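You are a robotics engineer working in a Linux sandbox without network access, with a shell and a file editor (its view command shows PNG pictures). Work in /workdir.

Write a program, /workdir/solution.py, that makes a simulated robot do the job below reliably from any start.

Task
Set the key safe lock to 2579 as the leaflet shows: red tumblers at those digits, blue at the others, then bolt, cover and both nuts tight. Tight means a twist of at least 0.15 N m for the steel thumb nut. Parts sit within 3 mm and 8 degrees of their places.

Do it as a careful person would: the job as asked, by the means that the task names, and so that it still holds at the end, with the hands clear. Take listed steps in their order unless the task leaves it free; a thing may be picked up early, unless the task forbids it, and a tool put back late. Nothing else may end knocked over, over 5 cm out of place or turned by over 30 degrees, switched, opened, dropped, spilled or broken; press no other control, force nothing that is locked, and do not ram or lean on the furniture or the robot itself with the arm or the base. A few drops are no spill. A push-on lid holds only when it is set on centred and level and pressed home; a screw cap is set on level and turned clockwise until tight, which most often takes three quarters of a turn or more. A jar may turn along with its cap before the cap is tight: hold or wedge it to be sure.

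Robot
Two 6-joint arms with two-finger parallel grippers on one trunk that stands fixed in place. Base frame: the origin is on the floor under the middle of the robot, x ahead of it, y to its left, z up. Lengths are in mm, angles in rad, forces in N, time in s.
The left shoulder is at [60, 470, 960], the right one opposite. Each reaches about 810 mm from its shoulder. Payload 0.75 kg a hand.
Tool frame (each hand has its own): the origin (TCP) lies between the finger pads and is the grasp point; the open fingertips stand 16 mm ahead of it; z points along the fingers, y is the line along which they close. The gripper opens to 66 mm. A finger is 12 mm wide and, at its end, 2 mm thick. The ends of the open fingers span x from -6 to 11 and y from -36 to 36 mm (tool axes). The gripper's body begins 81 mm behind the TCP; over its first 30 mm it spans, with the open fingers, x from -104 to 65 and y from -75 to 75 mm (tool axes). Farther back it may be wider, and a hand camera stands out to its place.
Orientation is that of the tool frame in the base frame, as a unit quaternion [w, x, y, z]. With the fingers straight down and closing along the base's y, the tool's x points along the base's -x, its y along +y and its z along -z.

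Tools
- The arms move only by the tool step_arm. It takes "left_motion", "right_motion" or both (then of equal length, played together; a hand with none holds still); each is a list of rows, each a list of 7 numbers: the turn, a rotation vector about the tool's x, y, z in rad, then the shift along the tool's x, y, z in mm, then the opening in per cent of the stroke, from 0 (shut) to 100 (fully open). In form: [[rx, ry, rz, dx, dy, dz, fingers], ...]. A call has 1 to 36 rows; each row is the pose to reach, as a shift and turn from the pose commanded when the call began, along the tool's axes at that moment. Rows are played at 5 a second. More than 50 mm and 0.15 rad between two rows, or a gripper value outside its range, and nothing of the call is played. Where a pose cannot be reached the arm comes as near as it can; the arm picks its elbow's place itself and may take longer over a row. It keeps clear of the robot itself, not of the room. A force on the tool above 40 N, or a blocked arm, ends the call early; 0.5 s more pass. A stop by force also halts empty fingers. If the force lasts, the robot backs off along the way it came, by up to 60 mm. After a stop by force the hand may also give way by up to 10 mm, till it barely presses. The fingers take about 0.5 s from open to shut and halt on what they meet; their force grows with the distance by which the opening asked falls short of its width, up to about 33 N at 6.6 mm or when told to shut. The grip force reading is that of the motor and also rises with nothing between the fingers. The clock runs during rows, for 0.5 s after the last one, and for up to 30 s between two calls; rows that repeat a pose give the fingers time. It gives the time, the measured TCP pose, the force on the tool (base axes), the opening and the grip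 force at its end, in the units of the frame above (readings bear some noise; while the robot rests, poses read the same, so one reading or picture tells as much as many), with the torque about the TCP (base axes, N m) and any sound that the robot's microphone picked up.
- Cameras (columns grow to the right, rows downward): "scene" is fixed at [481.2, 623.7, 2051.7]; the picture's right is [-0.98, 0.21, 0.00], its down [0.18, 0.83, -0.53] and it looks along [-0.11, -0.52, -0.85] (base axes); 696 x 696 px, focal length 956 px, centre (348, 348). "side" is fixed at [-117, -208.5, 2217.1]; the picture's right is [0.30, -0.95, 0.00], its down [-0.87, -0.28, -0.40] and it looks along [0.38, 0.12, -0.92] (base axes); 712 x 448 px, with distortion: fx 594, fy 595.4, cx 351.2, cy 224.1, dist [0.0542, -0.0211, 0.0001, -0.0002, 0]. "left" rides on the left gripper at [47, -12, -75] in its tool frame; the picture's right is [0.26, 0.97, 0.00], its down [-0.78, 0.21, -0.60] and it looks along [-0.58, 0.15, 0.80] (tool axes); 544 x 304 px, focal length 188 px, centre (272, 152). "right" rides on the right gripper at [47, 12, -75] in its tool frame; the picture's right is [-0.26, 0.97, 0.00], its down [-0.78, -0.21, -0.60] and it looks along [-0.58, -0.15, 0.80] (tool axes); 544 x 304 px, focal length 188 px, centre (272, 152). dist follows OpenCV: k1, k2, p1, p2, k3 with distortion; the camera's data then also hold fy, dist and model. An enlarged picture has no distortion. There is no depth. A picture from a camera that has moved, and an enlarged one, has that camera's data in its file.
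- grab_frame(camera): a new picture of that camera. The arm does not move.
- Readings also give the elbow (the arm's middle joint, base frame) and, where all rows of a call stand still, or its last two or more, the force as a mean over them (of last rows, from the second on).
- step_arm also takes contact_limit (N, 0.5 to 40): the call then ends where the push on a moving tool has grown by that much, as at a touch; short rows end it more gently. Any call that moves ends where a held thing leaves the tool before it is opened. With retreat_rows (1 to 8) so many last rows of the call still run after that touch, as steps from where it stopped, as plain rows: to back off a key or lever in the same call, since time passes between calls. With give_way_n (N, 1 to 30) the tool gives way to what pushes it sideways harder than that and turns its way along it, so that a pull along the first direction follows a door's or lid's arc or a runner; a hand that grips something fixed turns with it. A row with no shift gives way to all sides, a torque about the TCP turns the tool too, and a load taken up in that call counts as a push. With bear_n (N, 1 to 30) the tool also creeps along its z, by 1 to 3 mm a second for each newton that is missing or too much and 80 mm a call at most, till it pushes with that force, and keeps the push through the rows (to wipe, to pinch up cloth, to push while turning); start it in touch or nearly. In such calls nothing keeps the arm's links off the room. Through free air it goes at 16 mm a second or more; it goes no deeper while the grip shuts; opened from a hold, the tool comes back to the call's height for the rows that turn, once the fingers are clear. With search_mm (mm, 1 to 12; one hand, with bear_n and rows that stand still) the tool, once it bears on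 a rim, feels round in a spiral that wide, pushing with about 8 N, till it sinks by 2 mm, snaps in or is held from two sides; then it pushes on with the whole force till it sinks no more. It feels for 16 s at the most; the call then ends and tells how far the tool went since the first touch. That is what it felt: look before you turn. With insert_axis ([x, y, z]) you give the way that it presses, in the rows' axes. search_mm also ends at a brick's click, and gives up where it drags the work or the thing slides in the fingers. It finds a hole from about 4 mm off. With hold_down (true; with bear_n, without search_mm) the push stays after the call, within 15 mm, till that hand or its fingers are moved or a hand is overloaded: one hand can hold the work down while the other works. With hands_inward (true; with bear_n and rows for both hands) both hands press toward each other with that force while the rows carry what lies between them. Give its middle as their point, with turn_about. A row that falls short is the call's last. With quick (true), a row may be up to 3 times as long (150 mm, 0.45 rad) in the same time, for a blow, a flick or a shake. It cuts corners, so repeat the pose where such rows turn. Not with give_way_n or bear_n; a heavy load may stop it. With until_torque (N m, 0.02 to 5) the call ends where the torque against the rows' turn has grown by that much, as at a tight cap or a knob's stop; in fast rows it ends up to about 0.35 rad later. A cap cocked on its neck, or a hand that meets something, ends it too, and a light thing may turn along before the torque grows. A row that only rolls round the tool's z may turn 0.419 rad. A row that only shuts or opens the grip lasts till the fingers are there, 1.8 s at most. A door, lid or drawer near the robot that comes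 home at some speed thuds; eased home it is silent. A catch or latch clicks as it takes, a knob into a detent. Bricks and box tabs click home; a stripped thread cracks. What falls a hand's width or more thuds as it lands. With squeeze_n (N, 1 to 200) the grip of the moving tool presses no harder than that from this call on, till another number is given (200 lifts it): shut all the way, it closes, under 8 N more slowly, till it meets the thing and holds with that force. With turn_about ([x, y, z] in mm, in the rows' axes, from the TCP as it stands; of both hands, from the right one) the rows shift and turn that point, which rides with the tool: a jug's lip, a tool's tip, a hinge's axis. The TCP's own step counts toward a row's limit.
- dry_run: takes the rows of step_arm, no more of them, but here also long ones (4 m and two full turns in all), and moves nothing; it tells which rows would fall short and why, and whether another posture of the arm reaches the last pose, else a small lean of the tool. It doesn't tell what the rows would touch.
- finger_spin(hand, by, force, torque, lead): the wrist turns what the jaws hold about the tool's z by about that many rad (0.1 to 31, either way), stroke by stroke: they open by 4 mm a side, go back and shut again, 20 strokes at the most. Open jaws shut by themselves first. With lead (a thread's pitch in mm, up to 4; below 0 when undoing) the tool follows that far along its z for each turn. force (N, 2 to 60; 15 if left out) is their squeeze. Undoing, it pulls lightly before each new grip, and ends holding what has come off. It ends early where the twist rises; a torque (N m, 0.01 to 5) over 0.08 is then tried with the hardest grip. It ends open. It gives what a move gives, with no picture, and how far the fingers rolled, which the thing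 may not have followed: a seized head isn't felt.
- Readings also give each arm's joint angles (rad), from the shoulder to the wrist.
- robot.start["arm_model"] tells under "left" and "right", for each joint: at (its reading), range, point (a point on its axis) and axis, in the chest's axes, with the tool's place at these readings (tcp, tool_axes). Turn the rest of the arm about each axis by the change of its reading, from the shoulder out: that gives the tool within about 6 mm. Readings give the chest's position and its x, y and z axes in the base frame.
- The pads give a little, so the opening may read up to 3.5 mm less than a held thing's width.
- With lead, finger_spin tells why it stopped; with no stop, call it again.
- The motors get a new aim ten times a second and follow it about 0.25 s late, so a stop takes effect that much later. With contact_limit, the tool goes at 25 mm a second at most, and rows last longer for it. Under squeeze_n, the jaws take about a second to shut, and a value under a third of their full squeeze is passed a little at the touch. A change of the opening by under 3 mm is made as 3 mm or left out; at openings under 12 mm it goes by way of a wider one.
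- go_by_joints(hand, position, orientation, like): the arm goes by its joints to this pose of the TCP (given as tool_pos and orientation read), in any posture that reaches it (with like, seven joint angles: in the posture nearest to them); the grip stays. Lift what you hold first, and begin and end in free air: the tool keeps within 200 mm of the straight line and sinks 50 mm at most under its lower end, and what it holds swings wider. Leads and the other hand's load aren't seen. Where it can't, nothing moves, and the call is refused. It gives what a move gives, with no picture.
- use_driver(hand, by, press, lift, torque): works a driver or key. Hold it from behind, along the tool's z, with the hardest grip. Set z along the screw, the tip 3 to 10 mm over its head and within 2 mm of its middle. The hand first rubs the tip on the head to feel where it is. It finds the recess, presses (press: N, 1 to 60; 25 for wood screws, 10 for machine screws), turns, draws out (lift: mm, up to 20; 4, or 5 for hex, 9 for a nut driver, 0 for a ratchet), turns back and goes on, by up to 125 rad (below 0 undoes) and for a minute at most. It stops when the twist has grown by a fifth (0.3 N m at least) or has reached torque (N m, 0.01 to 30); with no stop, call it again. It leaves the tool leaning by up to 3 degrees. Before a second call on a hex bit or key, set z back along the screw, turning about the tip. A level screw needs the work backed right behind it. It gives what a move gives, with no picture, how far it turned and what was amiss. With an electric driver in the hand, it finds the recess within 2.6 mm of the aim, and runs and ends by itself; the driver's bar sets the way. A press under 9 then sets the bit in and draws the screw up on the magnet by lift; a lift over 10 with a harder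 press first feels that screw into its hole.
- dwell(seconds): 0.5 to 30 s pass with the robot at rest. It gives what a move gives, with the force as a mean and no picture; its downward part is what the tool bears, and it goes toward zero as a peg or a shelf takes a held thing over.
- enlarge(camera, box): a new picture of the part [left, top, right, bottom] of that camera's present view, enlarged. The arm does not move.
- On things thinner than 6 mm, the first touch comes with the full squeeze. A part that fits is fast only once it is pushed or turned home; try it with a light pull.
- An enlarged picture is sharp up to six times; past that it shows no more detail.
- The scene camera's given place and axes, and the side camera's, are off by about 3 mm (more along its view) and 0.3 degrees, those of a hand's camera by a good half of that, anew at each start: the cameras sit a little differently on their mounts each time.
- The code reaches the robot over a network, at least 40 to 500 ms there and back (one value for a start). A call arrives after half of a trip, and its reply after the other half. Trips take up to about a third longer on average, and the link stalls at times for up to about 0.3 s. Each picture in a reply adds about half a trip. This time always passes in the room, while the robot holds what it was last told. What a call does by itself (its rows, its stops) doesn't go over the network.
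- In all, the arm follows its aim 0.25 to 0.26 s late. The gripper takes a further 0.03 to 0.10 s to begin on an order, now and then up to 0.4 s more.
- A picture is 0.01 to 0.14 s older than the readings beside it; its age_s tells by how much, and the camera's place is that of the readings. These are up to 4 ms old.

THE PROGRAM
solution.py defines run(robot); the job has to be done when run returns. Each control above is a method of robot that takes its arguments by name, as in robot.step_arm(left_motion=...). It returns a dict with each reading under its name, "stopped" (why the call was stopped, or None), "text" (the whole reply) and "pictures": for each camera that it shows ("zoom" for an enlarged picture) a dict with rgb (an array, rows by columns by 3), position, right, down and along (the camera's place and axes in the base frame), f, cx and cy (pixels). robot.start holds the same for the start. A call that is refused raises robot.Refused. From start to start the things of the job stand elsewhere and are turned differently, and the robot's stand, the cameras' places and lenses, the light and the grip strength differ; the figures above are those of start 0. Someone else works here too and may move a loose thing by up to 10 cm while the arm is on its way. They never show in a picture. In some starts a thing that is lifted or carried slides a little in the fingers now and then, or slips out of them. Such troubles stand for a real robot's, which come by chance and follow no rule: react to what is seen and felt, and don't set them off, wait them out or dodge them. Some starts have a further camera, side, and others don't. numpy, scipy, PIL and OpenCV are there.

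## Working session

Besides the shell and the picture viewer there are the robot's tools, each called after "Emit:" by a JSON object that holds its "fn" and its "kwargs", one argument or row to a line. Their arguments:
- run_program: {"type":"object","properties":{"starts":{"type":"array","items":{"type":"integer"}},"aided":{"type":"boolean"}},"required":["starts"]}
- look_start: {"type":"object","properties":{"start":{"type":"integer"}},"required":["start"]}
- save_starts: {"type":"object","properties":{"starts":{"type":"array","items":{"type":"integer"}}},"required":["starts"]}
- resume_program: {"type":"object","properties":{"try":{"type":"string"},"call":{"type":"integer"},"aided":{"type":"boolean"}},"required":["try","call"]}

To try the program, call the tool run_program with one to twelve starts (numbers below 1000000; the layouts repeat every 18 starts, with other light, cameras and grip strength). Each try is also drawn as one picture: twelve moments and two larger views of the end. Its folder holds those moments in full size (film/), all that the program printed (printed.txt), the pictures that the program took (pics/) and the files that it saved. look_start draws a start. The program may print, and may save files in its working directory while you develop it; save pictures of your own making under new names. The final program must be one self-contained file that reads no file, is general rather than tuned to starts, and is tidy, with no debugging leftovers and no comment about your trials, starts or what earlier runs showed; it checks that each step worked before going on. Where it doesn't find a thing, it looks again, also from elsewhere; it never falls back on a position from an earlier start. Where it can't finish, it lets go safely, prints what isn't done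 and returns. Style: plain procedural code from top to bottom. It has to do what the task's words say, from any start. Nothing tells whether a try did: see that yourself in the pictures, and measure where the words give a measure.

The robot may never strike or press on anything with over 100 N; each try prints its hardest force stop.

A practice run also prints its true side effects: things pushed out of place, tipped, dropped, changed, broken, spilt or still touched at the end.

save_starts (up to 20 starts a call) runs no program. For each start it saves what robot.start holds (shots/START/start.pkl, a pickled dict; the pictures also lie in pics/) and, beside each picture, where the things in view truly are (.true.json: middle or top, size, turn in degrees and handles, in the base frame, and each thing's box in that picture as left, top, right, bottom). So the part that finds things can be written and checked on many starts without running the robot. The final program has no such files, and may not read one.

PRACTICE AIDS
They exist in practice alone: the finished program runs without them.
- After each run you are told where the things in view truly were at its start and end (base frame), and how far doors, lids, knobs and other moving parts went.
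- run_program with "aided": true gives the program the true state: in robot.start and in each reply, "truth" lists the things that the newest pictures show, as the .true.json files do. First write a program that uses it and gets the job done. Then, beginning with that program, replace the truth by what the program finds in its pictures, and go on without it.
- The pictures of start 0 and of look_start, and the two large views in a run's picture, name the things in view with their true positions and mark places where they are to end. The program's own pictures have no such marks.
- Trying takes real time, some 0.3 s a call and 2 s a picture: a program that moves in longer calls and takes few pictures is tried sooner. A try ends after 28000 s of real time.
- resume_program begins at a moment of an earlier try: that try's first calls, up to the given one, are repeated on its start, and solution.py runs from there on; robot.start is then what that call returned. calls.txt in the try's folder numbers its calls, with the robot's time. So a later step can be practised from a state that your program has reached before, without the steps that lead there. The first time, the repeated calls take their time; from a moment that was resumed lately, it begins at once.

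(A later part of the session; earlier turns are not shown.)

```bash
cd /workdir && for s in 31; do echo == $s; sed -n '/CHECKPOINT left nut/,$p' runs/020_start$s/trace.txt | grep -v -E "settle|lower|\] door [01]" | cut -c1-190 | head -90; done;  sed -n '/CHECKPOINT left nut/,/CHECKPOINT right nut/p' runs/020_start29/trace.txt | grep -v -E "settle|lower|\] door [01]" | cut -c1-190
```

```text
== 31
[774 1390s] CHECKPOINT left nut
[774 1390s] plan nut right 22 11.37 True [-88.01 -98.24 -21.14] [-0.13 75.   25.5 ]
[779 1407s] look nut 0.84 90.55 [0.89] [0.04 0.47 1.07] [-0.  0.  1.]
[788 1420s] shut [-0.8  -0.5   0.57  4.98 -2.44 -1.92] 21.1
[793 1434s] hold 0.92 72.17 [ 0.23  0.09 -0.2   2.52 -6.97  0.5 ] 21.1
[794 1434s] error [-0.73 -0.11 -8.18  9.69  4.36]
[799 1446s] hold 0.92 72.09 [ 0.14  0.01 -0.24  1.24 -5.29  0.3 ] 21.1
[800 1446s] error [ 0.29 -0.51 -5.58  4.79 -0.88]
[813 1464s] entered 4.37
[815 1465s] stroke 0.01 0.01 True 0.09 [  3.59   4.63  23.62  -5.7  -16.09  13.85] 964.51
[817 1465s]     truth [(' nut', 473.0, -21.0, 965.0, 101.0), ('door', 473.0, -96.0, 934.0, -90.0)]
[820 1469s] friction -0.02
[821 1469s] nut 0.83 90.55 [-1.09  0.07  0.94] 967.83
[821 1469s] regrip [-0.44 -2.33] -8.4 0.25
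[831 1490s] nut 0.81 89.98 [ 0.23  0.18 -0.01] 967.82
[831 1490s] regrip [-0.11  0.44] 0.77 0.25
[833 1494s] stroke 0.13 0.13 True 0.11 [ 2.8  -3.19 16.85 -2.33 -5.2   9.35] 967.18
[835 1494s]     truth [(' nut', 473.0, -21.0, 965.0, 63.0), ('door', 473.0, -96.0, 934.0, -90.0)]
[837 1497s] friction -0.04
[838 1497s] nut 0.76 84.72 [ 0.2   0.11 -0.14] 967.55
[838 1497s] regrip [ 0.17 -0.11] 0.34 0.25
[840 1500s] stroke 0.13 0.27 True 0.14 [ 1.76 -4.08 17.93 -1.64 -3.34  8.48] 967.09
[842 1500s]     truth [(' nut', 473.0, -21.0, 965.0, 26.0), ('door', 473.0, -96.0, 934.0, -90.0)]
[844 1503s] friction -0.01
[845 1503s] nut 0.82 92.38 [-0.1  -0.03 -0.26] 967.16
[845 1503s] regrip [0.16 0.62] -4.26 0.24
[855 1519s] nut 0.86 97.1 [ 0.24 -0.1   0.51] 967.66
[855 1519s] regrip [0.11 0.43] -2.59 0.24
[862 1534s] nut 0.84 93.58 [-0.04  0.07  0.64] 968.3
[862 1534s] regrip [0.29 0.23] 10.56 0.26
[863 1534s] nut 0.84 93.1 [-0.01  0.02  0.2 ] 968.5
[863 1534s] regrip [0.3  0.21] 10.36 0.26
[877 1564s] CHECKPOINT left nut
[877 1564s] plan nut right 22 11.46 True [ -73.83 -268.26  -22.22] [-0.16 75.   25.5 ]
[882 1582s] look nut 0.9 89.11 [0.91] [-0.41  0.37  1.12] [ 0. -0.  1.]
[892 1598s] shut [ -0.2    0.72   0.1  -15.15   4.03  -1.83] 21.1
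[895 1604s] hold 0.89 69.77 [ 0.19  0.11 -0.26  3.15 -4.99  0.6 ] 21.1
[896 1604s] error [ 0.37 -3.13 -0.81 10.56  2.37]
[901 1616s] hold 0.87 68.65 [ 0.24  0.01 -0.43  1.97 -3.96  0.5 ] 21.1
[902 1616s] error [ 0.11 -0.08 -4.5   3.79  0.11]
[908 1628s] entered -10.34
[910 1630s] hold 0.87 66.73 [ 0.05 -0.02 -0.37  3.48 -8.17  1.  ] 21.1
[911 1630s] error [ 0.88  0.42 -8.21 11.15 -0.91]
[917 1644s] hold 0.9 69.13 [ 0.23  0.05 -0.45  0.37 -2.73 -0.02] 21.1
[918 1644s] error [-0.25  0.02 -5.21  3.94  2.46]
[923 1655s] entered -10.82
[925 1657s] hold 0.9 67.93 [ 0.01 -0.04 -0.25  2.62 -6.8   0.81] 21.1
[926 1657s] error [-1.14 -1.08 -8.64 10.2   2.12]
[929 1663s] hold 0.89 65.61 [ 0.08  0.   -0.25  2.41 -5.93  0.66] 21.1
[930 1663s] error [ 0.15 -0.25 -5.4   3.79  1.43]
[935 1673s] entered -11.38
[937 1675s] hold 0.91 63.85 [ 0.09  0.03 -0.19  0.7  -2.96  0.11] 21.1
[938 1675s] error [ 2.52  2.29 -9.73  5.17  0.9 ]
[942 1684s] hold 0.93 63.85 [ 0.1   0.01 -0.27  0.53 -3.02  0.11] 21.1
[943 1684s] error [ 0.08  0.29 -0.64  6.19 -1.51]
[948 1694s] entered -11.36
[950 1697s] hold 0.9 62.65 [ 0.03 -0.   -0.13  0.62 -1.8   0.17] 21.1
[951 1697s] error [-1.85  0.41 -2.49  3.33 -1.83]
[955 1706s] hold 0.9 62.74 [ 0.06  0.01 -0.12  0.51 -1.75  0.11] 21.1
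[956 1706s] error [ 0.38 -0.38 -5.66  3.34 -1.85]
[961 1716s] entered -11.58
[963 1718s] hold 0.9 61.45 [ 0.01 -0.01 -0.07  0.63 -0.95  0.22] 21.1
[964 1718s] error [ 1.4  -2.81 -5.77  3.52 -3.27]
[967 1724s] hold 0.9 61.54 [ 0.01  0.   -0.02  0.35 -0.41  0.09] 21.1
[968 1724s] error [ 0.07 -0.06  0.36  1.74  0.53]
[972 1733s] entered -12.17
[977 1747s] hold 0.93 63.85 [-0.03  0.02  0.14 -1.35  1.43 -0.45] 21.1
[997 1788s] found nut 0.61 [ -94.46 -122.64  -21.27] [-0.  0.  1.]
[1006 1811s] door search 0.56 0.98 [ 0.1  -1.99  0.  ]
[1006 1811s] CHECKPOINT left nut
[1006 1811s] plan nut right 22 11.4 True [ -94.6  -120.65  -21.27] [-0.26 75.   25.5 ]
[1009 1822s] look nut 0.85 88.4 [0.91] [-0.03 -0.32  0.96] [-0.  0.  1.]
[1017 1833s] shut [-0.76  0.72  1.58 -4.43  2.05 -0.7 ] 21.1
[1022 1846s] hold 0.88 72.09 [-0.09  0.1  -0.37  2.39 -5.    0.43] 21.1
[1023 1846s] error [-1.09  0.23 -2.4   8.52  6.29]
[1026 1853s] hold 0.93 74.48 [ 0.07  0.02 -0.22  2.08 -4.22  0.52] 21.1
[1027 1853s] error [-0.61 -0.08 -9.52  8.69  0.97]
[1032 1863s] entered -9.8
[1034 1866s] hold 0.93 73.28 [ 0.12 -0.   -0.52  1.15 -4.85  0.32] 21.1
[1035 1866s] error [ -1.04  -1.18 -16.27   9.75  -2.47]
[1039 1875s] hold 0.95 75.04 [ 0.15  0.03 -0.34  0.33 -2.38  0.01] 21.1
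[1040 1875s] error [ 0.35  0.45 -4.33 -0.67  3.95]
[1045 1885s] entered -10.72
[1047 1887s] hold 0.86 67.93 [ 0.09  0.01 -0.3   0.88 -4.85  0.21] 21.1
[1048 1887s] error [-1.05 -0.7  -8.82  7.04  0.58]
[1050 1891s] hold 0.85 66.73 [ 0.21  0.07 -0.32 -0.71  1.3  -0.37] 21.1
[1051 1891s] error [ 0.5  -0.06 -0.88  0.75  0.44]
[1056 1901s] entered -10.97
[1058 1903s] hold 0.82 61.38 [-0.07 -0.06 -0.19  2.95 -6.6   0.96] 21.1
[1059 1903s] error [ 1.98 -0.31 -6.54  3.71 -3.3 ]
[596 1000s] CHECKPOINT left nut
[596 1000s] plan nut right 22 2.56 True [ -93.42 -130.03  -19.42] [-0.63 75.   25.5 ]
[599 1007s] look nut 0.91 107.24 [0.91] [ 0.53 -0.8  -0.08] [0. 0. 1.]
[608 1022s] shut [-0.28 -0.    0.07 -4.66 -2.52 -1.12] 21.1
[612 1030s] hold 0.93 84.48 [ 0.11  0.1   0.06  1.46 -7.43 -0.21] 21.1
[613 1030s] error [ 1.78 -1.14  1.6  -5.67  0.12]
[616 1036s] hold 0.94 85.12 [ 0.02 -0.01 -0.03  0.34 -5.07  0.02] 21.1
[617 1036s] error [-0.11 -0.44 -5.7  -4.71 -3.02]
[625 1044s] entered 5.38
[627 1049s] stroke 0.31 0.31 True 0.02 [ 1.36  8.11  1.31 -1.61  4.67  7.99] 963.68
[629 1049s]     truth [(' nut', 373.0, -121.0, 965.0, -7.0), ('door', 373.0, -196.0, 934.0, -90.0)]
[632 1056s] friction -0.02
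[633 1056s] nut 0.9 106.05 [1.68 0.09 0.04] 965.85
[633 1056s] regrip [-0.82  0.08] -0.93 0.02
[637 1068s] stroke 0.88 1.19 True 0.05 [ 3.22  0.45  2.34 -4.99  2.76  8.98] 961.9
[639 1068s]     truth [(' nut', 373.0, -121.0, 964.0, 34.0), ('door', 373.0, -196.0, 934.0, -90.0)]
[641 1074s] friction -0.0
[642 1074s] nut 0.91 107.89 [0.21 0.23 0.11] 965.08
[642 1074s] regrip [-0.86 -0.19] -2.35 0.02
[646 1086s] stroke 0.88 2.07 True 0.03 [ 1.71 -2.25  0.21 -3.53  5.11  7.15] 959.98
[648 1086s]     truth [(' nut', 373.0, -121.0, 963.0, 71.0), ('door', 373.0, -196.0, 934.0, -90.0)]
[650 1092s] friction 0.01
[651 1092s] nut 0.92 109.0 [-0.28 -0.03  0.05] 964.24
[651 1092s] regrip [-0.79 -0.28] -2.62 0.02
[659 1102s] nut 0.84 100.06 [ 0.04 -0.22  0.12] 964.36
[659 1102s] regrip [0.01 0.92] 0.79 0.02
[663 1114s] stroke 0.88 2.96 True 0.08 [ 1.02  5.37  0.17 -5.19  1.32 14.35] 961.98
[665 1114s]     truth [(' nut', 373.0, -121.0, 962.0, 109.0), ('door', 373.0, -196.0, 934.0, -90.0)]
[667 1120s] friction -0.03
[668 1120s] nut 0.9 106.53 [-0.01  0.38 -0.32] 963.15
[668 1120s] regrip [0.88 0.84] -1.42 0.03
[672 1133s] stroke 0.88 3.84 True 0.08 [ 0.8  -1.13  0.52 -5.7   5.45 11.15] 958.99
[674 1133s]     truth [(' nut', 374.0, -120.0, 961.0, 145.0), ('door', 373.0, -195.0, 934.0, -90.0)]
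[676 1140s] friction 0.01
[677 1140s] nut 0.94 111.89 [ 0.5   0.26 -0.07] 962.2
[677 1140s] regrip [-0.16  0.65] -1.66 0.03
[681 1152s] stroke 0.88 4.72 True 0.07 [ 0.23 -3.24  0.71 -2.78  2.44  8.7 ] 958.03
[683 1152s]     truth [(' nut', 374.0, -120.0, 960.0, 180.0), ('door', 374.0, -195.0, 934.0, -90.0)]
[685 1158s] friction 0.0
[686 1158s] nut 0.9 107.17 [ 0.03  0.25 -0.25] 961.07
[686 1158s] regrip [-0.1   0.47] -1.54 0.03
[690 1170s] stroke 0.88 5.6 True 0.01 [ 1.41 -5.13  0.74 -5.71  0.95  8.99] 957.16
[692 1170s]     truth [(' nut', 373.0, -120.0, 959.0, -146.0), ('door', 373.0, -195.0, 934.0, -90.0)]
[694 1176s] friction -0.03
[695 1176s] nut 0.91 108.37 [ 0.05 -0.06  0.06] 960.25
[695 1176s] regrip [0.27 0.47] -1.11 0.03
[698 1187s] !! step_arm stopped in row 18 (right hand): the torque grew by the amount asked; the commanded pose is now the measured one []
[698 1187s] stroke 0.33 5.93 False -0.07 [0. 0. 0. 0. 0. 0.] 957.15
[700 1187s]     truth [(' nut', 374.0, -120.0, 959.0, 92.0), ('door', 374.0, -195.0, 934.0, -90.0)]
[707 1195s] twists [0.21 0.32 0.33 0.37 0.42 0.38 0.43]
[709 1195s]     truth [(' nut', 374.0, -120.0, 959.0, 85.0), ('door', 374.0, -195.0, 934.0, -90.0)]
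[711 1198s] friction 0.01
[712 1198s] nut 0.89 105.41 [0.02 0.27 0.12] 960.04
[712 1198s] regrip [-1.26 -2.11] -1.11 0.04
[724 1216s] nut 0.96 113.72 [-0.   -0.05 -0.12] 959.92
[724 1216s] regrip [0.23 0.03] -2.16 0.04
[726 1219s] !! step_arm stopped in row 4 (right hand): the torque grew by the amount asked; the commanded pose is now the measured one []
[726 1219s] stroke 0.03 5.96 False -0.02 [0. 0. 0. 0. 0. 0.] 955.4
[728 1219s]     truth [(' nut', 374.0, -120.0, 959.0, 85.0), ('door', 374.0, -195.0, 934.0, -90.0)]
[735 1227s] twists [0.2  0.27 0.3  0.35 0.37 0.34 0.41]
[737 1227s]     truth [(' nut', 374.0, -120.0, 959.0, 84.0), ('door', 374.0, -195.0, 934.0, -90.0)]
[739 1229s] friction -0.06
[744 1234s] home left nut 0.85 98.86 [ 0.26 -0.24  1.4  -2.74 -6.97  0.01] [0.91]
[744 1234s] CHECKPOINT right nut
```

```bash
cd /workdir; wc -l src/*.py; cat src/10_geometry.py src/20_motion.py
```

```text
  187 src/10_geometry.py
  139 src/20_motion.py
  345 src/30_vision.py
   53 src/35_calibrate.py
   49 src/37_find.py
   99 src/40_travel.py
  183 src/45_survey.py
  115 src/50_plan.py
  247 src/60_handle.py
   94 src/65_screw.py
  148 src/70_job.py
 1659 total
"""Set the key safe lock to 2579: red tumblers, blue tumblers, bolt, cover, two nuts.

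Lengths are in mm and angles in rad. A pose is a 4 x 4 matrix. A body is a pose and half sizes.
"""
from functools import lru_cache
from itertools import product
from types import SimpleNamespace

import cv2
import numpy as np
from scipy.optimize import least_squares
from scipy.sparse import csr_matrix
from scipy.sparse.csgraph import dijkstra
from scipy.spatial.transform import Rotation

X, Y, Z = np.eye(3)
CORNERS = np.array(list(product((-1.0, 1.0), repeat=3)))

BENCH = 905.0                                   # height of the bench top
DOOR_TOP = BENCH + 28
STROKE = 66.0                                   # widest opening of the fingers
TIP = np.array([4.1, 0.0, 15.5])                # middle of the fingers' ends, tool frame
SIDE = {"left": -1, "right": 1}
JOINT_LOW = np.array([-2.0, -1.75, 0.45, -1.9, 0.25, -3.0])
JOINT_HIGH = np.array([2.0, 1.18, 2.7, 1.9, 2.15, 3.0])
UPPER_ARM, BEND, FOREARM, HAND = np.hypot(300, 60), np.arctan2(60, 300), 300.0, 200.0

cell = SimpleNamespace()                        # the robot and all that is known of the bench


# ---------------------------------------------------------------- poses

def turn(vector):
    return cv2.Rodrigues(np.array(vector, float))[0]


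def turn_vector(rotation):
    return Rotation.from_matrix(rotation).as_rotvec()


def pose(position=(0, 0, 0), rotation=np.eye(3)):
    result = np.eye(4)
    result[:3, :3], result[:3, 3] = rotation, position
    return result


def inverse(frame):
    return np.linalg.inv(frame)


def mapped(frame, points):
    return np.asarray(points, float) @ frame[:3, :3].T + frame[:3, 3]


def shifted(frame, shift):
    return pose(shift) @ frame


def nudged(frame, change):
    """The pose after a shift and a turn along its own axes."""
    return frame @ pose(change[:3], turn(change[3:]))


def change_between(first, second):
    relative = inverse(first) @ second
    return np.r_[relative[:3, 3], turn_vector(relative[:3, :3])]


def unit(vectors):
    return vectors / (np.linalg.norm(vectors, axis=-1, keepdims=True) + 1e-12)


def distance_to_body(body, points):
    """Distance of points from a box, negative inside."""
    frame, half = body
    beyond = np.abs((points - frame[:3, 3]) @ frame[:3, :3]) - half
    return np.linalg.norm(np.maximum(beyond, 0), axis=-1) + np.minimum(beyond.max(-1), 0)


# ---------------------------------------------------------------- the arms' geometry

def shoulder(hand):
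    return np.array([60.0, -470.0 * SIDE[hand], 960.0])


def tool_as_read(hand, joints):
    side = SIDE[hand]
    waist = turn(Z * side * joints[0])
    forearm = waist @ turn(Y * (joints[1] + joints[2]))
    tool = forearm @ turn(Z * side * joints[3]) @ turn(Y * joints[4]) @ turn(Z * side * joints[5])
    elbow = shoulder(hand) + waist @ turn(Y * joints[1]) @ [60.0, 0.0, 300.0]
    return pose(elbow + FOREARM * forearm[:, 2] + HAND * tool[:, 2], tool)


def joints_as_read(hand, tool):
    """Joint angles for a tool pose; beyond reach, the elbow's angle is below its range."""
    wrist = tool[:3, 3] - HAND * tool[:3, 2] - shoulder(hand)
    cosine = min(1.0, (wrist @ wrist - UPPER_ARM ** 2 - FOREARM ** 2) / (2 * UPPER_ARM * FOREARM))
    elbow, waist = np.arccos(cosine), np.arctan2(wrist[1], wrist[0])
    lean = (np.arctan2(np.hypot(*wrist[:2]), wrist[2])
            - np.arctan2(FOREARM * np.sin(elbow), UPPER_ARM + FOREARM * cosine))
    rest = (turn(Z * waist) @ turn(Y * (lean + elbow))).T @ tool[:3, :3]
    side = SIDE[hand]
    return np.array([side * waist, lean - BEND, elbow + BEND, side * np.arctan2(rest[1, 2], rest[0, 2]),
                     np.arccos(np.clip(rest[2, 2], -1, 1)), side * np.arctan2(rest[2, 1], -rest[2, 0])])


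def joint_errors(joints, errors):
    """True minus read angles: an offset for each joint, and sag that grows with gravity's lever."""
    upper, fore = np.sin(joints[1] + BEND), np.sin(joints[1] + joints[2])
    tilt = np.sin(joints[1] + joints[2] + joints[4])
    levers = [0, upper + 0.7 * fore, fore + 0.2 * tilt, np.sin(joints[3]), tilt, 0]
    return errors[:6] + errors[6:12] * levers


def true_tool(hand, joints, errors=None):
    errors = cell.arms[hand].errors if errors is None else errors
    return shifted(tool_as_read(hand, joints + joint_errors(joints, errors)), errors[12:15])


def joints_for(hand, tool):
    """The readings at which the tool truly has this pose."""
    errors = cell.arms[hand].errors
    angles = joints_as_read(hand, shifted(tool, -errors[12:15]))
    return angles - joint_errors(angles - joint_errors(angles, errors), errors)


def slack(joints):
    """How far the joints are from the nearest end of their ranges."""
    return min((joints - JOINT_LOW).min(), (JOINT_HIGH - joints).min())


def within_reach(hand, tool, point):
    """The tool pose, leaned a little about one of its points where the arm would be stretched too far."""
    pivot = mapped(tool, point)
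    lean = pose(pivot, turn(0.005 * unit(np.cross(pivot - shoulder(hand), Z)))) @ pose(-pivot)
    for _ in range(10):
        if joints_for(hand, tool)[2] < JOINT_LOW[2] - 0.04:
            tool = lean @ tool
    return tool


def nominal_mount(hand):
    side = SIDE[hand]
    right, along = unit(np.array([-0.256 * side, 0.9667, 0])), unit(np.array([-0.577, -0.153 * side, 0.8023]))
    down = unit(np.cross(along, right))
    return pose([47.2, 12.24 * side, -75.0], np.column_stack([np.cross(down, along), down, along]))


def camera_mount(hand, errors=None):
    errors = cell.arms[hand].errors if errors is None else errors
    return shifted(nudged(nominal_mount(hand), np.r_[0, 0, 0, errors[18:21]]), errors[15:18])


def finger_section(height):
    """Ranges of x and of y (from the pad outward) that a finger takes up so far above its end."""
    front = 9.05 + 0.21 * height + 0.35 * np.clip(height - 52, 0, 16)
    return (max(-0.85 - 0.35 * height, -28), front), (0.1 * height, min(1.65 + 0.4 * height, 24))


@lru_cache(maxsize=64)
def hand_points(opening):
    """Points on the hand in the tool frame, and the room that each of them needs."""
    points = []
    for height in (0, 3, 6, 10, 14, 18, 23, 28, 34, 42, 52, 66, 80):
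        (back, front), pad = finger_section(height)
        for x, y, sign in product(np.linspace(back, front, 4), pad, (-1, 1)):
            points.append([x, sign * (opening / 2 + y), TIP[2] - height, 0.06 * height])
    points += [[x, y, z, 8] for x, z in ((-18, -80), (18, -80), (-33, -100), (33, -100))
               for y in (-75, -38, 0, 38, 75)]
    points += [[x, y, z, 8] for x, z in ((56, -73), (65, -86)) for y in (-22, 0, 22)]
    points += [[x, y, z, 8] for x, z in ((-100, -92), (-113, -115), (-72, -137), (-62, -110)) for y in (-24, 24)]
    points += [[x, y, z, 15] for x, y, z in product((-35, 35), (-35, 35), (-150, -200))]
    points = np.array(points)
    return points[:, :3], points[:, 3]


def clearance(tool, points, room, bodies, cap=25.0):
    """The least gap between points that ride on the tool and the bodies, beyond the room they need."""
    where = mapped(tool, points)
    low, high = where.min(0) - cap - 15, where.max(0) + cap + 15
    gap = cap
    for frame, half in bodies:
        extent = np.abs(frame[:3, :3]) @ half
        if np.all(frame[:3, 3] + extent > low) and np.all(frame[:3, 3] - extent < high):
            gap = min(gap, (distance_to_body((frame, half), where) - room).min())
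    return gap


# ---------------------------------------------------------------- moving

DITHER = np.array([9, 0, 16, 14, 16, 14]) * 1e-3
FADING = (1, -1, 0.8, -0.65, 0.5, -0.35, 0.2, -0.1, 0)
SHOULDER = np.eye(6)[1]


def note_readings(reply):
    for hand, arm in cell.arms.items():
        w, x, y, z = reply[hand + "_orientation"]
        tool = pose(reply[hand + "_tool_pos"], Rotation.from_quat([x, y, z, w]).as_matrix())
        arm.joints = joints_as_read(hand, tool)
        arm.opening = reply[hand + "_opening"]
        arm.twist = -np.dot(reply[hand + "_wrist_torque"], tool[:3, 2])


def tool_now(hand):
    return true_tool(hand, cell.arms[hand].joints)


def lever(hand, joints):
    """Millimetres by which the tool sinks for a radian at the shoulder."""
    return max(200.0, np.linalg.norm((tool_as_read(hand, joints)[:3, 3] - shoulder(hand))[:2]))


def raised(hand, joints, height):
    return joints - SHOULDER * height / lever(hand, joints)


def play(hand, path, **options):
    """Aim the joints at each row of the path in turn. Returns whether all rows were played."""
    arm = cell.arms[hand]
    for first in range(0, len(path), 20):
        part = path[first:first + 20]
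        start = tool_as_read(hand, arm.aim)
        changes = [change_between(start, tool_as_read(hand, joints)) for joints in part]
        rows = [[float(v) for v in (*change[3:], *change[:3], 100 * arm.grip / STROKE)] for change in changes]
        reply = cell.robot.step_arm(**{hand + "_motion": rows}, **options)
        note_readings(reply)
        if reply["stopped"] or any("out of reach" in key for key in reply):
            arm.aim, arm.bias = arm.joints.copy(), np.zeros(6)
            return False
        arm.aim = part[-1].copy()
    return True


def in_steps(hand, waypoints, step=30.0, angle=0.12):
    """Rows through the waypoints, straight in the joints, none longer than step and angle."""
    path = []
    for first, second in zip(waypoints, waypoints[1:]):
        probes = [tool_as_read(hand, first + (second - first) * share) for share in np.linspace(0, 1, 7)]
        changes = np.array([change_between(a, b) for a, b in zip(probes, probes[1:])])
        count = 6.3 * max(np.linalg.norm(changes[:, :3], axis=1).max() / step,
                          np.linalg.norm(changes[:, 3:], axis=1).max() / angle)
        path += [first + (second - first) * share for share in np.linspace(0, 1, int(count) + 2)[1:]]
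    return path


def glide(hand, joints, step=30.0, angle=0.12, **options):
    return play(hand, in_steps(hand, [cell.arms[hand].aim, joints], step, angle), **options)


def set_fingers(hand, opening):
    arm = cell.arms[hand]
    arm.grip = opening
    return play(hand, [arm.aim] * 2)


def height_of(hand, point):
    """The present height of a point that rides on the tool."""
    return mapped(tool_now(hand), point)[2]


def landing_error(hand, joints, tool, point):
    """How a point of the tool would miss its goal if the shoulder alone took it there: x, y and three turns."""
    wanted = mapped(tool, point)
    for _ in range(2):
        joints = raised(hand, joints, wanted[2] - mapped(true_tool(hand, joints), point)[2])
    landed = true_tool(hand, joints)
    return np.r_[(mapped(landed, point) - wanted)[:2], turn_vector(landed[:3, :3] @ tool[:3, :3].T)]


def on_target(hand, tool, point, tolerance):
    error = landing_error(hand, cell.arms[hand].joints, tool, point)
    return np.linalg.norm(error[:2]) < tolerance and np.linalg.norm(error[2:]) < 0.012 + 0.02 * tolerance


def settle(hand, tool, point, lift, tolerance):
    """Come to rest lift above a tool pose, such that sinking by the shoulder will hit it.

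    Friction stops the joints short of their aims. A fading shake frees them, and what is still
    missing is added to the aims. The last millimetre is left to the wrist, which is finer.
    """
    arm, weights = cell.arms[hand], np.array([10, 10, 100, 100, 100])
    for attempt in range(10 if slack(joints_for(hand, tool)) > -0.1 else 0):
        error = landing_error(hand, arm.joints, tool, point)
        too_high = height_of(hand, point) - mapped(tool, point)[2] - lift
        if arm.shaken and on_target(hand, tool, point, tolerance) and abs(too_high) < 5:
            return True
        slopes = np.column_stack([landing_error(hand, arm.joints + 1e-3 * step, tool, point) - error
                                  for step in np.eye(6)[3:]]) * 1e3
        wrist = np.linalg.lstsq(slopes * weights[:, None], -error * weights, rcond=None)[0]
        fine = arm.shaken and abs(too_high) < 5 and np.linalg.norm((error + slopes @ wrist)[2:]) < 0.01
        goal = np.r_[arm.joints[:3], arm.joints[3:] + wrist] if fine else raised(hand, joints_for(hand, tool), lift)
        moving = np.arange(6) >= 3 * fine
        aim = np.where(moving, goal + arm.bias, arm.aim)
        way = [arm.aim, raised(hand, aim, 30), aim] if too_high <= -5 else [arm.aim, aim]
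        if not play(hand, in_steps(hand, way, 10) + [aim + DITHER * moving * size for size in FADING]):
            return False
        arm.bias = np.clip(arm.bias + 0.6 * moving * np.clip(goal - arm.joints, -0.03, 0.03), -0.035, 0.035)
        arm.shaken = True
        trace("settle", attempt, fine, landing_error(hand, arm.joints, tool, point) * [1, 1, 1e3, 1e3, 1e3], round(height_of(hand, point) - mapped(tool, point)[2] - lift, 1), arm.bias * 1e3)
    return False


def pressing(hand):
    """By how much the shoulder's aim lies deeper than the tool has come."""
    arm = cell.arms[hand]
    return (arm.aim - arm.joints - arm.bias)[1] * lever(hand, arm.joints)


def ease(hand, press=0.0):
    """Take back the aim until the tool presses no harder than this."""
    if pressing(hand) > press + 1:
        glide(hand, raised(hand, cell.arms[hand].aim, pressing(hand) - press))


def lower(hand, point, height, press):
    """Sink by the shoulder alone until a point of the tool is at this height, or the aim lies press
    deeper than the tool has come. Returns how much of the way is left."""
    arm = cell.arms[hand]
    for _ in range(25):
        left, lag = height_of(hand, point) - height, pressing(hand)
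        trace("lower", round(left, 1), round(lag, 1), mapped(tool_now(hand), point)[:2], cell.robot.last.get(hand + "_wrist_force"))
        if left < 0.8 or lag > press or not glide(hand, raised(hand, arm.aim, -np.clip(0.6 * left, 1.5, 8)), 3):
            break
    return height_of(hand, point) - height
```

```bash
cd /workdir; cat src/60_handle.py src/65_screw.py
```

```text
# ---------------------------------------------------------------- looking closely

NOTCH = {"red": 4.5, "blue": -4.5}              # height of the notch on a tumbler that is the right way up


def nearest_alike(kind, frame, wanted):
    return max(alike_poses(kind, frame), key=lambda variant: (variant[:3, :3] * wanted[:3, :3]).sum())


def underside(kind, frame):
    """The point under a part's middle, level with its lowest corner."""
    return frame[:3, 3] - Z * (np.abs(frame[2, :3]) @ BOXES[kind][0][1])


def close_view(hand, kind, frame, margin):
    return take(hand, mapped(frame, CORNERS * (BOXES[kind][0][1] + margin)))


def notch_sign(view, kind, frame):
    """How much more clearly a tumbler shows its notch where it should than where it would if upside down."""
    eye = mapped(inverse(frame), view.frame[:3, 3])
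    if abs(unit(eye)[1]) < 0.2:
        return 0.0
    clearness = []
    for height in (NOTCH[kind], -NOTCH[kind]):
        points = np.array([[[x, 4 * np.sign(eye[1]), height + z] for x in np.arange(-4, 5)]
                           for z in np.arange(-3.5, 3.6, 0.25)])
        pixels, depth = project(view, mapped(frame, points))
        if in_sight(view, pixels, depth).mean() < 0.8:
            return 0.0
        profile = np.median(np.log(sample(view.rgb, pixels) + 15), axis=1)
        clearness.append(np.linalg.norm(profile[7:-7] - (profile[:-14] + profile[14:]) / 2, axis=1).max())
    return clearness[0] - clearness[1]


def find_in_view(view, part):
    """Find a loose part anew in a close view. Returns whether it is still about where it was."""
    hide_behind(view, obstacles(part))
    doubt, step = [2.5, 2.5, 1, 0.006, 0.006, 0.08], 3.0 if part.kind == "cover" else 1.5
    match = locate([view], part.kind, part.frame, pose(part.frame[:3, 3]), doubt, 1.0, 6)
    if match.share < 0.8:
        places = underside(part.kind, part.frame) + grid(*[np.arange(-9, 9.1, step)] * 2, 0)
        for guess in best_matches([view], part.kind, resting_poses([view], part.kind, places, step), 0.6 * step, 3):
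            other = locate([view], part.kind, guess.frame, pose(guess.frame[:3, 3]), doubt, 1.0, 6)
            match = other if other.share > match.share + 0.05 else match
    trace("look", part.kind, match.share, match.length, filled([view], part.kind, match.frame[None]), match.frame[:3, 3] - part.frame[:3, 3], match.frame[2, :3])
    if match.share < 0.6 or filled([view], part.kind, match.frame[None]) < 0.2:
        return False
    turned_over = part.kind in RESTS and match.frame[:3, 2] @ part.frame[:3, 2] < -0.3
    part.frame = nearest_alike(part.kind, match.frame @ FLIP if turned_over else match.frame, part.frame)
    if part.kind in NOTCH:
        part.notch += notch_sign(view, part.kind, part.frame)
        trace("notch", part.notch)
        if part.notch < (-0.12 if part.frame[2, 2] > 0.9 else 0):
            part.frame, part.notch = part.frame @ FLIP, -part.notch
    return True


def read_notch(part):
    """Look at a lying tumbler from several sides until it is clear which end is its top."""
    hand = nearer_hand(part.frame[:3, 3])
    for view in tour(hand, mapped(part.frame, CORNERS * (TUMBLER + 12)), 170, 5):
        if find_in_view(view, part) and part.notch > 0.15:
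            return


def holding(hand):
    arm = cell.arms[hand]
    return arm.held is not None and arm.opening > arm.width - 4.5


def measure_hold(hand):
    """Measure how the part sits in the fingers, for it may have slid. Returns whether it was made out."""
    arm = cell.arms[hand]
    tool, part = tool_now(hand), arm.held
    if not holding(hand):
        return False
    view = close_view(hand, part.kind, tool @ arm.hold, 6)
    hide_behind(view, obstacles(part))
    expected, pivot = tool @ arm.hold, tool @ pose(TIP)
    found = fit([view], EDGES[part.kind], expected, pivot, np.repeat([0.5, 0.012], 3), reaches=(0.6, 0.5, 0.4))
    for slide in (1.0, 4.0):
        if found.share < 0.88:
            other = locate([view], part.kind, expected, pivot, [slide, 0.3, slide, 0.015, 0.05 * slide, 0.015],
                           0.3 + 0.3 * slide, 6)
            found = other if other.share > found.share + 0.05 else found
    trace("hold", found.share, found.length, found.change * [1, 1, 1, 1e3, 1e3, 1e3], arm.opening)
    if found.share > 0.55:
        arm.hold = inverse(tool) @ found.frame
    return found.share > 0.55


def door_as_seen(hand, place, reach=50):
    """The door's pose as the hand's camera sees it round a place on it, from where the arm stands now."""
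    arm, place = cell.arms[hand], mapped(cell.door.frame, place * [1, 1, 0])
    view = take(hand, place + CORNERS * [reach, reach, 0])
    load = [thing(arm.held.kind, tool_now(hand) @ arm.hold)] if arm.held else []
    hide_behind(view, obstacles(arm.held, cell.door) + bodies_of([cell.door])[2:] + bodies_of(load), 1.5)
    found = locate([view], "door", cell.door.frame, pose(place), [1.5, 1.5, 1.5, 0.008, 0.008, 0.008], 1.0)
    trace("door", found.share, found.length, found.change * [1, 1, 1, 1e3, 1e3, 1e3])
    if found.share < 0.6 or found.length < 60:
        return None
    note_door(found.frame)
    return found.frame


# ---------------------------------------------------------------- taking a part

def lift(hand, height=45):
    cell.arms[hand].shaken = False
    return glide(hand, raised(hand, cell.arms[hand].aim, height), 6)


def let_go(hand):
    arm = cell.arms[hand]
    ease(hand)
    arm.held.frame, arm.held = tool_now(hand) @ arm.hold, None
    set_fingers(hand, arm.width + FINGER_PLAY - 2)
    lift(hand)


def grasp_part(part, move):
    """Go down round the part, shut the fingers and lift it. Returns whether the fingers hold something."""
    hand, grasp = move.grasp.hand, move.grasp
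    arm, tool = cell.arms[hand], nearest_alike(part.kind, part.frame, move.start) @ grasp.tool
    set_fingers(hand, grasp.width + FINGER_PLAY)
    settle(hand, tool, TIP, 20, 0.9)
    if on_target(hand, tool, TIP, 2) and lower(hand, TIP, mapped(tool, TIP)[2], 10) < 3:
        set_fingers(hand, 0)
        offset = change_between(tool, tool_now(hand))
        trace("shut", offset * [1, 1, 1, 1e3, 1e3, 1e3], arm.opening)
        arm.held, arm.width, arm.hold = part, grasp.width, inverse(nudged(grasp.tool, offset * [1, 0, 1, 0, 1, 0]))
        if abs(arm.opening + 1 - grasp.width) > 2.5:
            let_go(hand)
            return False
    lift(hand)
    return arm.held is part


def pick(part, seat):
    """Look at the part and take it. Returns the move that it is taken for, if the fingers shut on it."""
    if part.kind in NOTCH and part.frame[2, 2] < 0.9 and part.notch < 0.15:
        read_notch(part)
    for _ in range(4):
        move = plan_move(part, seat)
        if not move:
            return None
        hand = move.grasp.hand
        trace("plan", part.kind, hand, move.grasp.width, move.cost, move.final, part.frame[:3, 3] - cell.door.frame[:3, 3], move.end[:3, 3] - cell.door.frame[:3, 3])
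        if not travel(hand, raised(hand, joints_for(hand, move.start @ move.grasp.tool), 40)):
            return None
        set_fingers(hand, 50)
        if not find_in_view(close_view(hand, part.kind, part.frame, 12), part) and not part.failures:
            return None
        change = change_between(move.start, nearest_alike(part.kind, part.frame, move.start))
        if np.linalg.norm(change[:3]) < 5 and np.linalg.norm(change[3:]) < 0.2:
            return move if grasp_part(part, move) else None
    return None


# ---------------------------------------------------------------- setting a part down

def posture_for(hand, frame):
    """The cost of bringing the held part to a pose, and the best of its alike poses for that."""
    arm = cell.arms[hand]
    grasp = SimpleNamespace(hand=hand, tool=inverse(arm.hold), width=arm.width, short=0)
    return best_posture(arm.held.kind, frame, grasp, obstacles(arm.held))


def carry(hand, frame, height):
    """Bring the held part to a height above a pose. Returns whether it arrived in the fingers."""
    arm = cell.arms[hand]
    goal = raised(hand, joints_for(hand, frame @ inverse(arm.hold)), height)
    return any(holding(hand) and travel(hand, goal) for _ in range(3)) and holding(hand)


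def set_on_bench(hand, wanted=None):
    """Put the held part down in the wanted pose or, failing that, on any free spot of the bench."""
    arm = cell.arms[hand]
    part = arm.held
    cost, end = (np.inf, None) if wanted is None else posture_for(hand, wanted)
    if np.isinf(cost):
        cost, end = min((posture_for(hand, frame) for frame in [part.frame, *staging_poses(part)]),
                        key=lambda option: option[0])
    if carry(hand, end, 25):
        measure_hold(hand)
        tool = end @ inverse(arm.hold)
        settle(hand, tool, mapped(inverse(tool), underside(part.kind, end)), 15, 1.5)
    if holding(hand):
        lower(hand, mapped(arm.hold @ inverse(end), underside(part.kind, end)), underside(part.kind, end)[2] - 3, 7)
    let_go(hand)
    part.frame = shifted(part.frame, Z * (underside(part.kind, end) - underside(part.kind, part.frame)))


def work_in(hand, foot, height):
    """Press the held part down lightly, shaking it where it sticks. Returns how much of the way is left."""
    arm = cell.arms[hand]
    for strength in (0.5, 0.7, 0.9):
        if lower(hand, foot, height, 9) < 2.5:
            break
        play(hand, [arm.aim + DITHER * strength * size for size in FADING])
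    return height_of(hand, foot) - height


def line_up(hand, entry, depth):
    """Hold the part just above a pose on the door, steering by the hand's camera; the cover hides the door,
    so it goes by the door's last pose. Returns the part's lowest point in the tool frame and its goal height."""
    arm = cell.arms[hand]
    kind = arm.held.kind
    for look in range(6):
        if not measure_hold(hand):
            return None
        door = cell.door.frame if kind == "cover" else door_as_seen(hand, entry[:3, 3])
        if door is None:
            return None
        tool, rim = door @ entry @ inverse(arm.hold), underside(kind, door @ entry)
        foot = mapped(inverse(tool), rim)
        tool = within_reach(hand, tool, foot)
        if clearance(shifted(tool, -depth * Z), *hand_points(arm.width + 5), obstacles(arm.held)) < -1:
            return None
        trace("error", landing_error(hand, arm.joints, tool, foot) * [1, 1, 1e3, 1e3, 1e3])
        if arm.shaken and on_target(hand, tool, foot, 0.7 + 0.1 * look):
            return foot, rim[2]
        settle(hand, tool, foot, 10, 0.6)
    return None


def insert(hand, seat, planned):
    """Bring the held part down into or onto its seat; where it sticks at the way in, try a little aside.
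    Returns whether it went in. It stays in the fingers."""
    end = nearest_alike(seat.kind, cell.door.frame @ seat.frame, planned)
    if not carry(hand, shifted(end, seat.depth * Z), 20):
        return False
    entry = shifted(inverse(cell.door.frame) @ end, seat.depth * Z)
    for aside in ((0, 0), (0, 0), (1, 1), (-1, -1), (1, -1), (-1, 1)):
        lined_up = line_up(hand, shifted(entry, [*aside, 0]), seat.depth)
        if not lined_up:
            break
        foot, rim = lined_up
        left = work_in(hand, foot, rim - seat.push)
        trace("entered", seat.push - left)
        if left < min(7, seat.push / 2):
            return holding(hand)
        lift(hand, 50 + seat.push - left)
    return False


# ---------------------------------------------------------------- screwing a nut down

NUT_OPENING, PITCH = 35.0, 1.0
COVER_TOP = DOOR_TOP + 2 * COVER[2]
TIGHT = 0.15                                    # N m
GRIP_POINT = np.array([0, 0, TIP[2] - 4.5])     # on the roll axis, in the middle of the fingers' hold on a nut


def rolled(hand, joints, angle):
    """The joints with the tool turned about its own axis; clockwise for a tool that points down."""
    return joints + np.eye(6)[5] * SIDE[hand] * angle


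def stroke_room(hand, nut, way):
    """How far the hand can roll this way round the nut, clear of all else and with its fingers about level."""
    points, room = hand_points(NUT_OPENING)
    bodies = obstacles(nut, cell.door, *things_of("cover"))
    for angle in np.arange(0, 2 * np.pi, 0.05):
        joints = rolled(hand, cell.arms[hand].aim, way * (angle + 0.05))
        tool = true_tool(hand, joints)
        if way * SIDE[hand] * joints[5] > 2.8 or abs(tool[2, 1]) > 0.17 or clearance(tool, points, room, bodies) < 3:
            break
    return way * angle


def find_nut(hand, nut):
    """Measure where the nut is between the open fingers. Returns whether it was made out."""
    view = close_view(hand, "nut", nut.frame, 12)
    hide_behind(view, [])
    found = locate([view], "nut", nut.frame, pose(nut.frame[:3, 3]), [2, 2, 1, 0.003, 0.003, 0.003], 1.0)
    trace("nut", found.share, found.length, found.change[:3], found.frame[2, 3])
    if found.share > 0.6:
        nut.frame = pose(found.frame[:3, 3])
    return found.share > 0.6


def regrip(hand, nut):
    """Centre the open fingers on the nut, clear of the cover, and shut them. Returns whether they hold it."""
    arm = cell.arms[hand]
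    for _ in range(4):
        if not find_nut(hand, nut):
            return False
        tool = tool_now(hand)
        lean = np.hypot(*tool[:2, 2])
        height = max(nut.frame[2, 3] + 2.5, COVER_TOP + 9 + 18 * lean)
        tool = shifted(tool, [*nut.frame[:2, 3], height] - mapped(tool, GRIP_POINT))
        too_high = height_of(hand, GRIP_POINT) - height
        trace("regrip", landing_error(hand, arm.joints, tool, GRIP_POINT)[:2], too_high, lean)
        if too_high < -2.5 or not on_target(hand, tool, GRIP_POINT, 1.5):
            lift(hand)
            settle(hand, tool, GRIP_POINT, 20, 0.7)
        elif too_high < 1.5:
            set_fingers(hand, 0)
            return abs(arm.opening - 21.3) < 2
        lower(hand, GRIP_POINT, height + 0.5, 9)
    return False


def twist_in_steps(hand):
    """Roll on clockwise by small steps. Returns the twist that the wrist then reads, its friction included."""
    arm, twists = cell.arms[hand], []
    for _ in range(7):
        play(hand, [rolled(hand, arm.aim, 0.025)] * 2)
        twists.append(arm.twist)
    trace("twists", np.array(twists)); tell()
    return np.median(twists[2:])


def screw_down(hand, nut):
    """Turn the held nut down its stud, stroke by stroke, until the fingers slip on it. Returns whether it is tight."""
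    arm, turned, friction, best = cell.arms[hand], 0.0, [], 0.0
    nut.frame = pose((tool_now(hand) @ arm.hold)[:3, 3])
    ease(hand, 3)
    for _ in range(60):
        start, nearly_down = arm.joints[5], underside("nut", nut.frame)[2] < COVER_TOP + 2.2
        free = glide(hand, rolled(hand, arm.aim, stroke_room(hand, nut, 1)), angle=0.06 if nearly_down else 0.14,
                     until_torque=0.15)
        turns = abs(arm.joints[5] - start) / (2 * np.pi)
        turned, nut.frame = turned + turns, shifted(nut.frame, -Z * PITCH * turns)
        trace("stroke", turns, turned, free, arm.twist, (arm.aim - arm.joints) * 1e3, height_of(hand, TIP)); tell()
        twist = twist_in_steps(hand) if nearly_down and (not free or arm.twist > 0.13) or turned > 7.5 else 0.0
        ease(hand)
        set_fingers(hand, NUT_OPENING)
        glide(hand, rolled(hand, arm.aim, stroke_room(hand, nut, -1)), angle=0.3)
        friction.append(abs(arm.twist))
        trace("friction", arm.twist)
        if min(best, twist) - np.median(friction) > TIGHT:
            return True
        best = twist
        if turned > 10 or not regrip(hand, nut):
            return False
    return False
```

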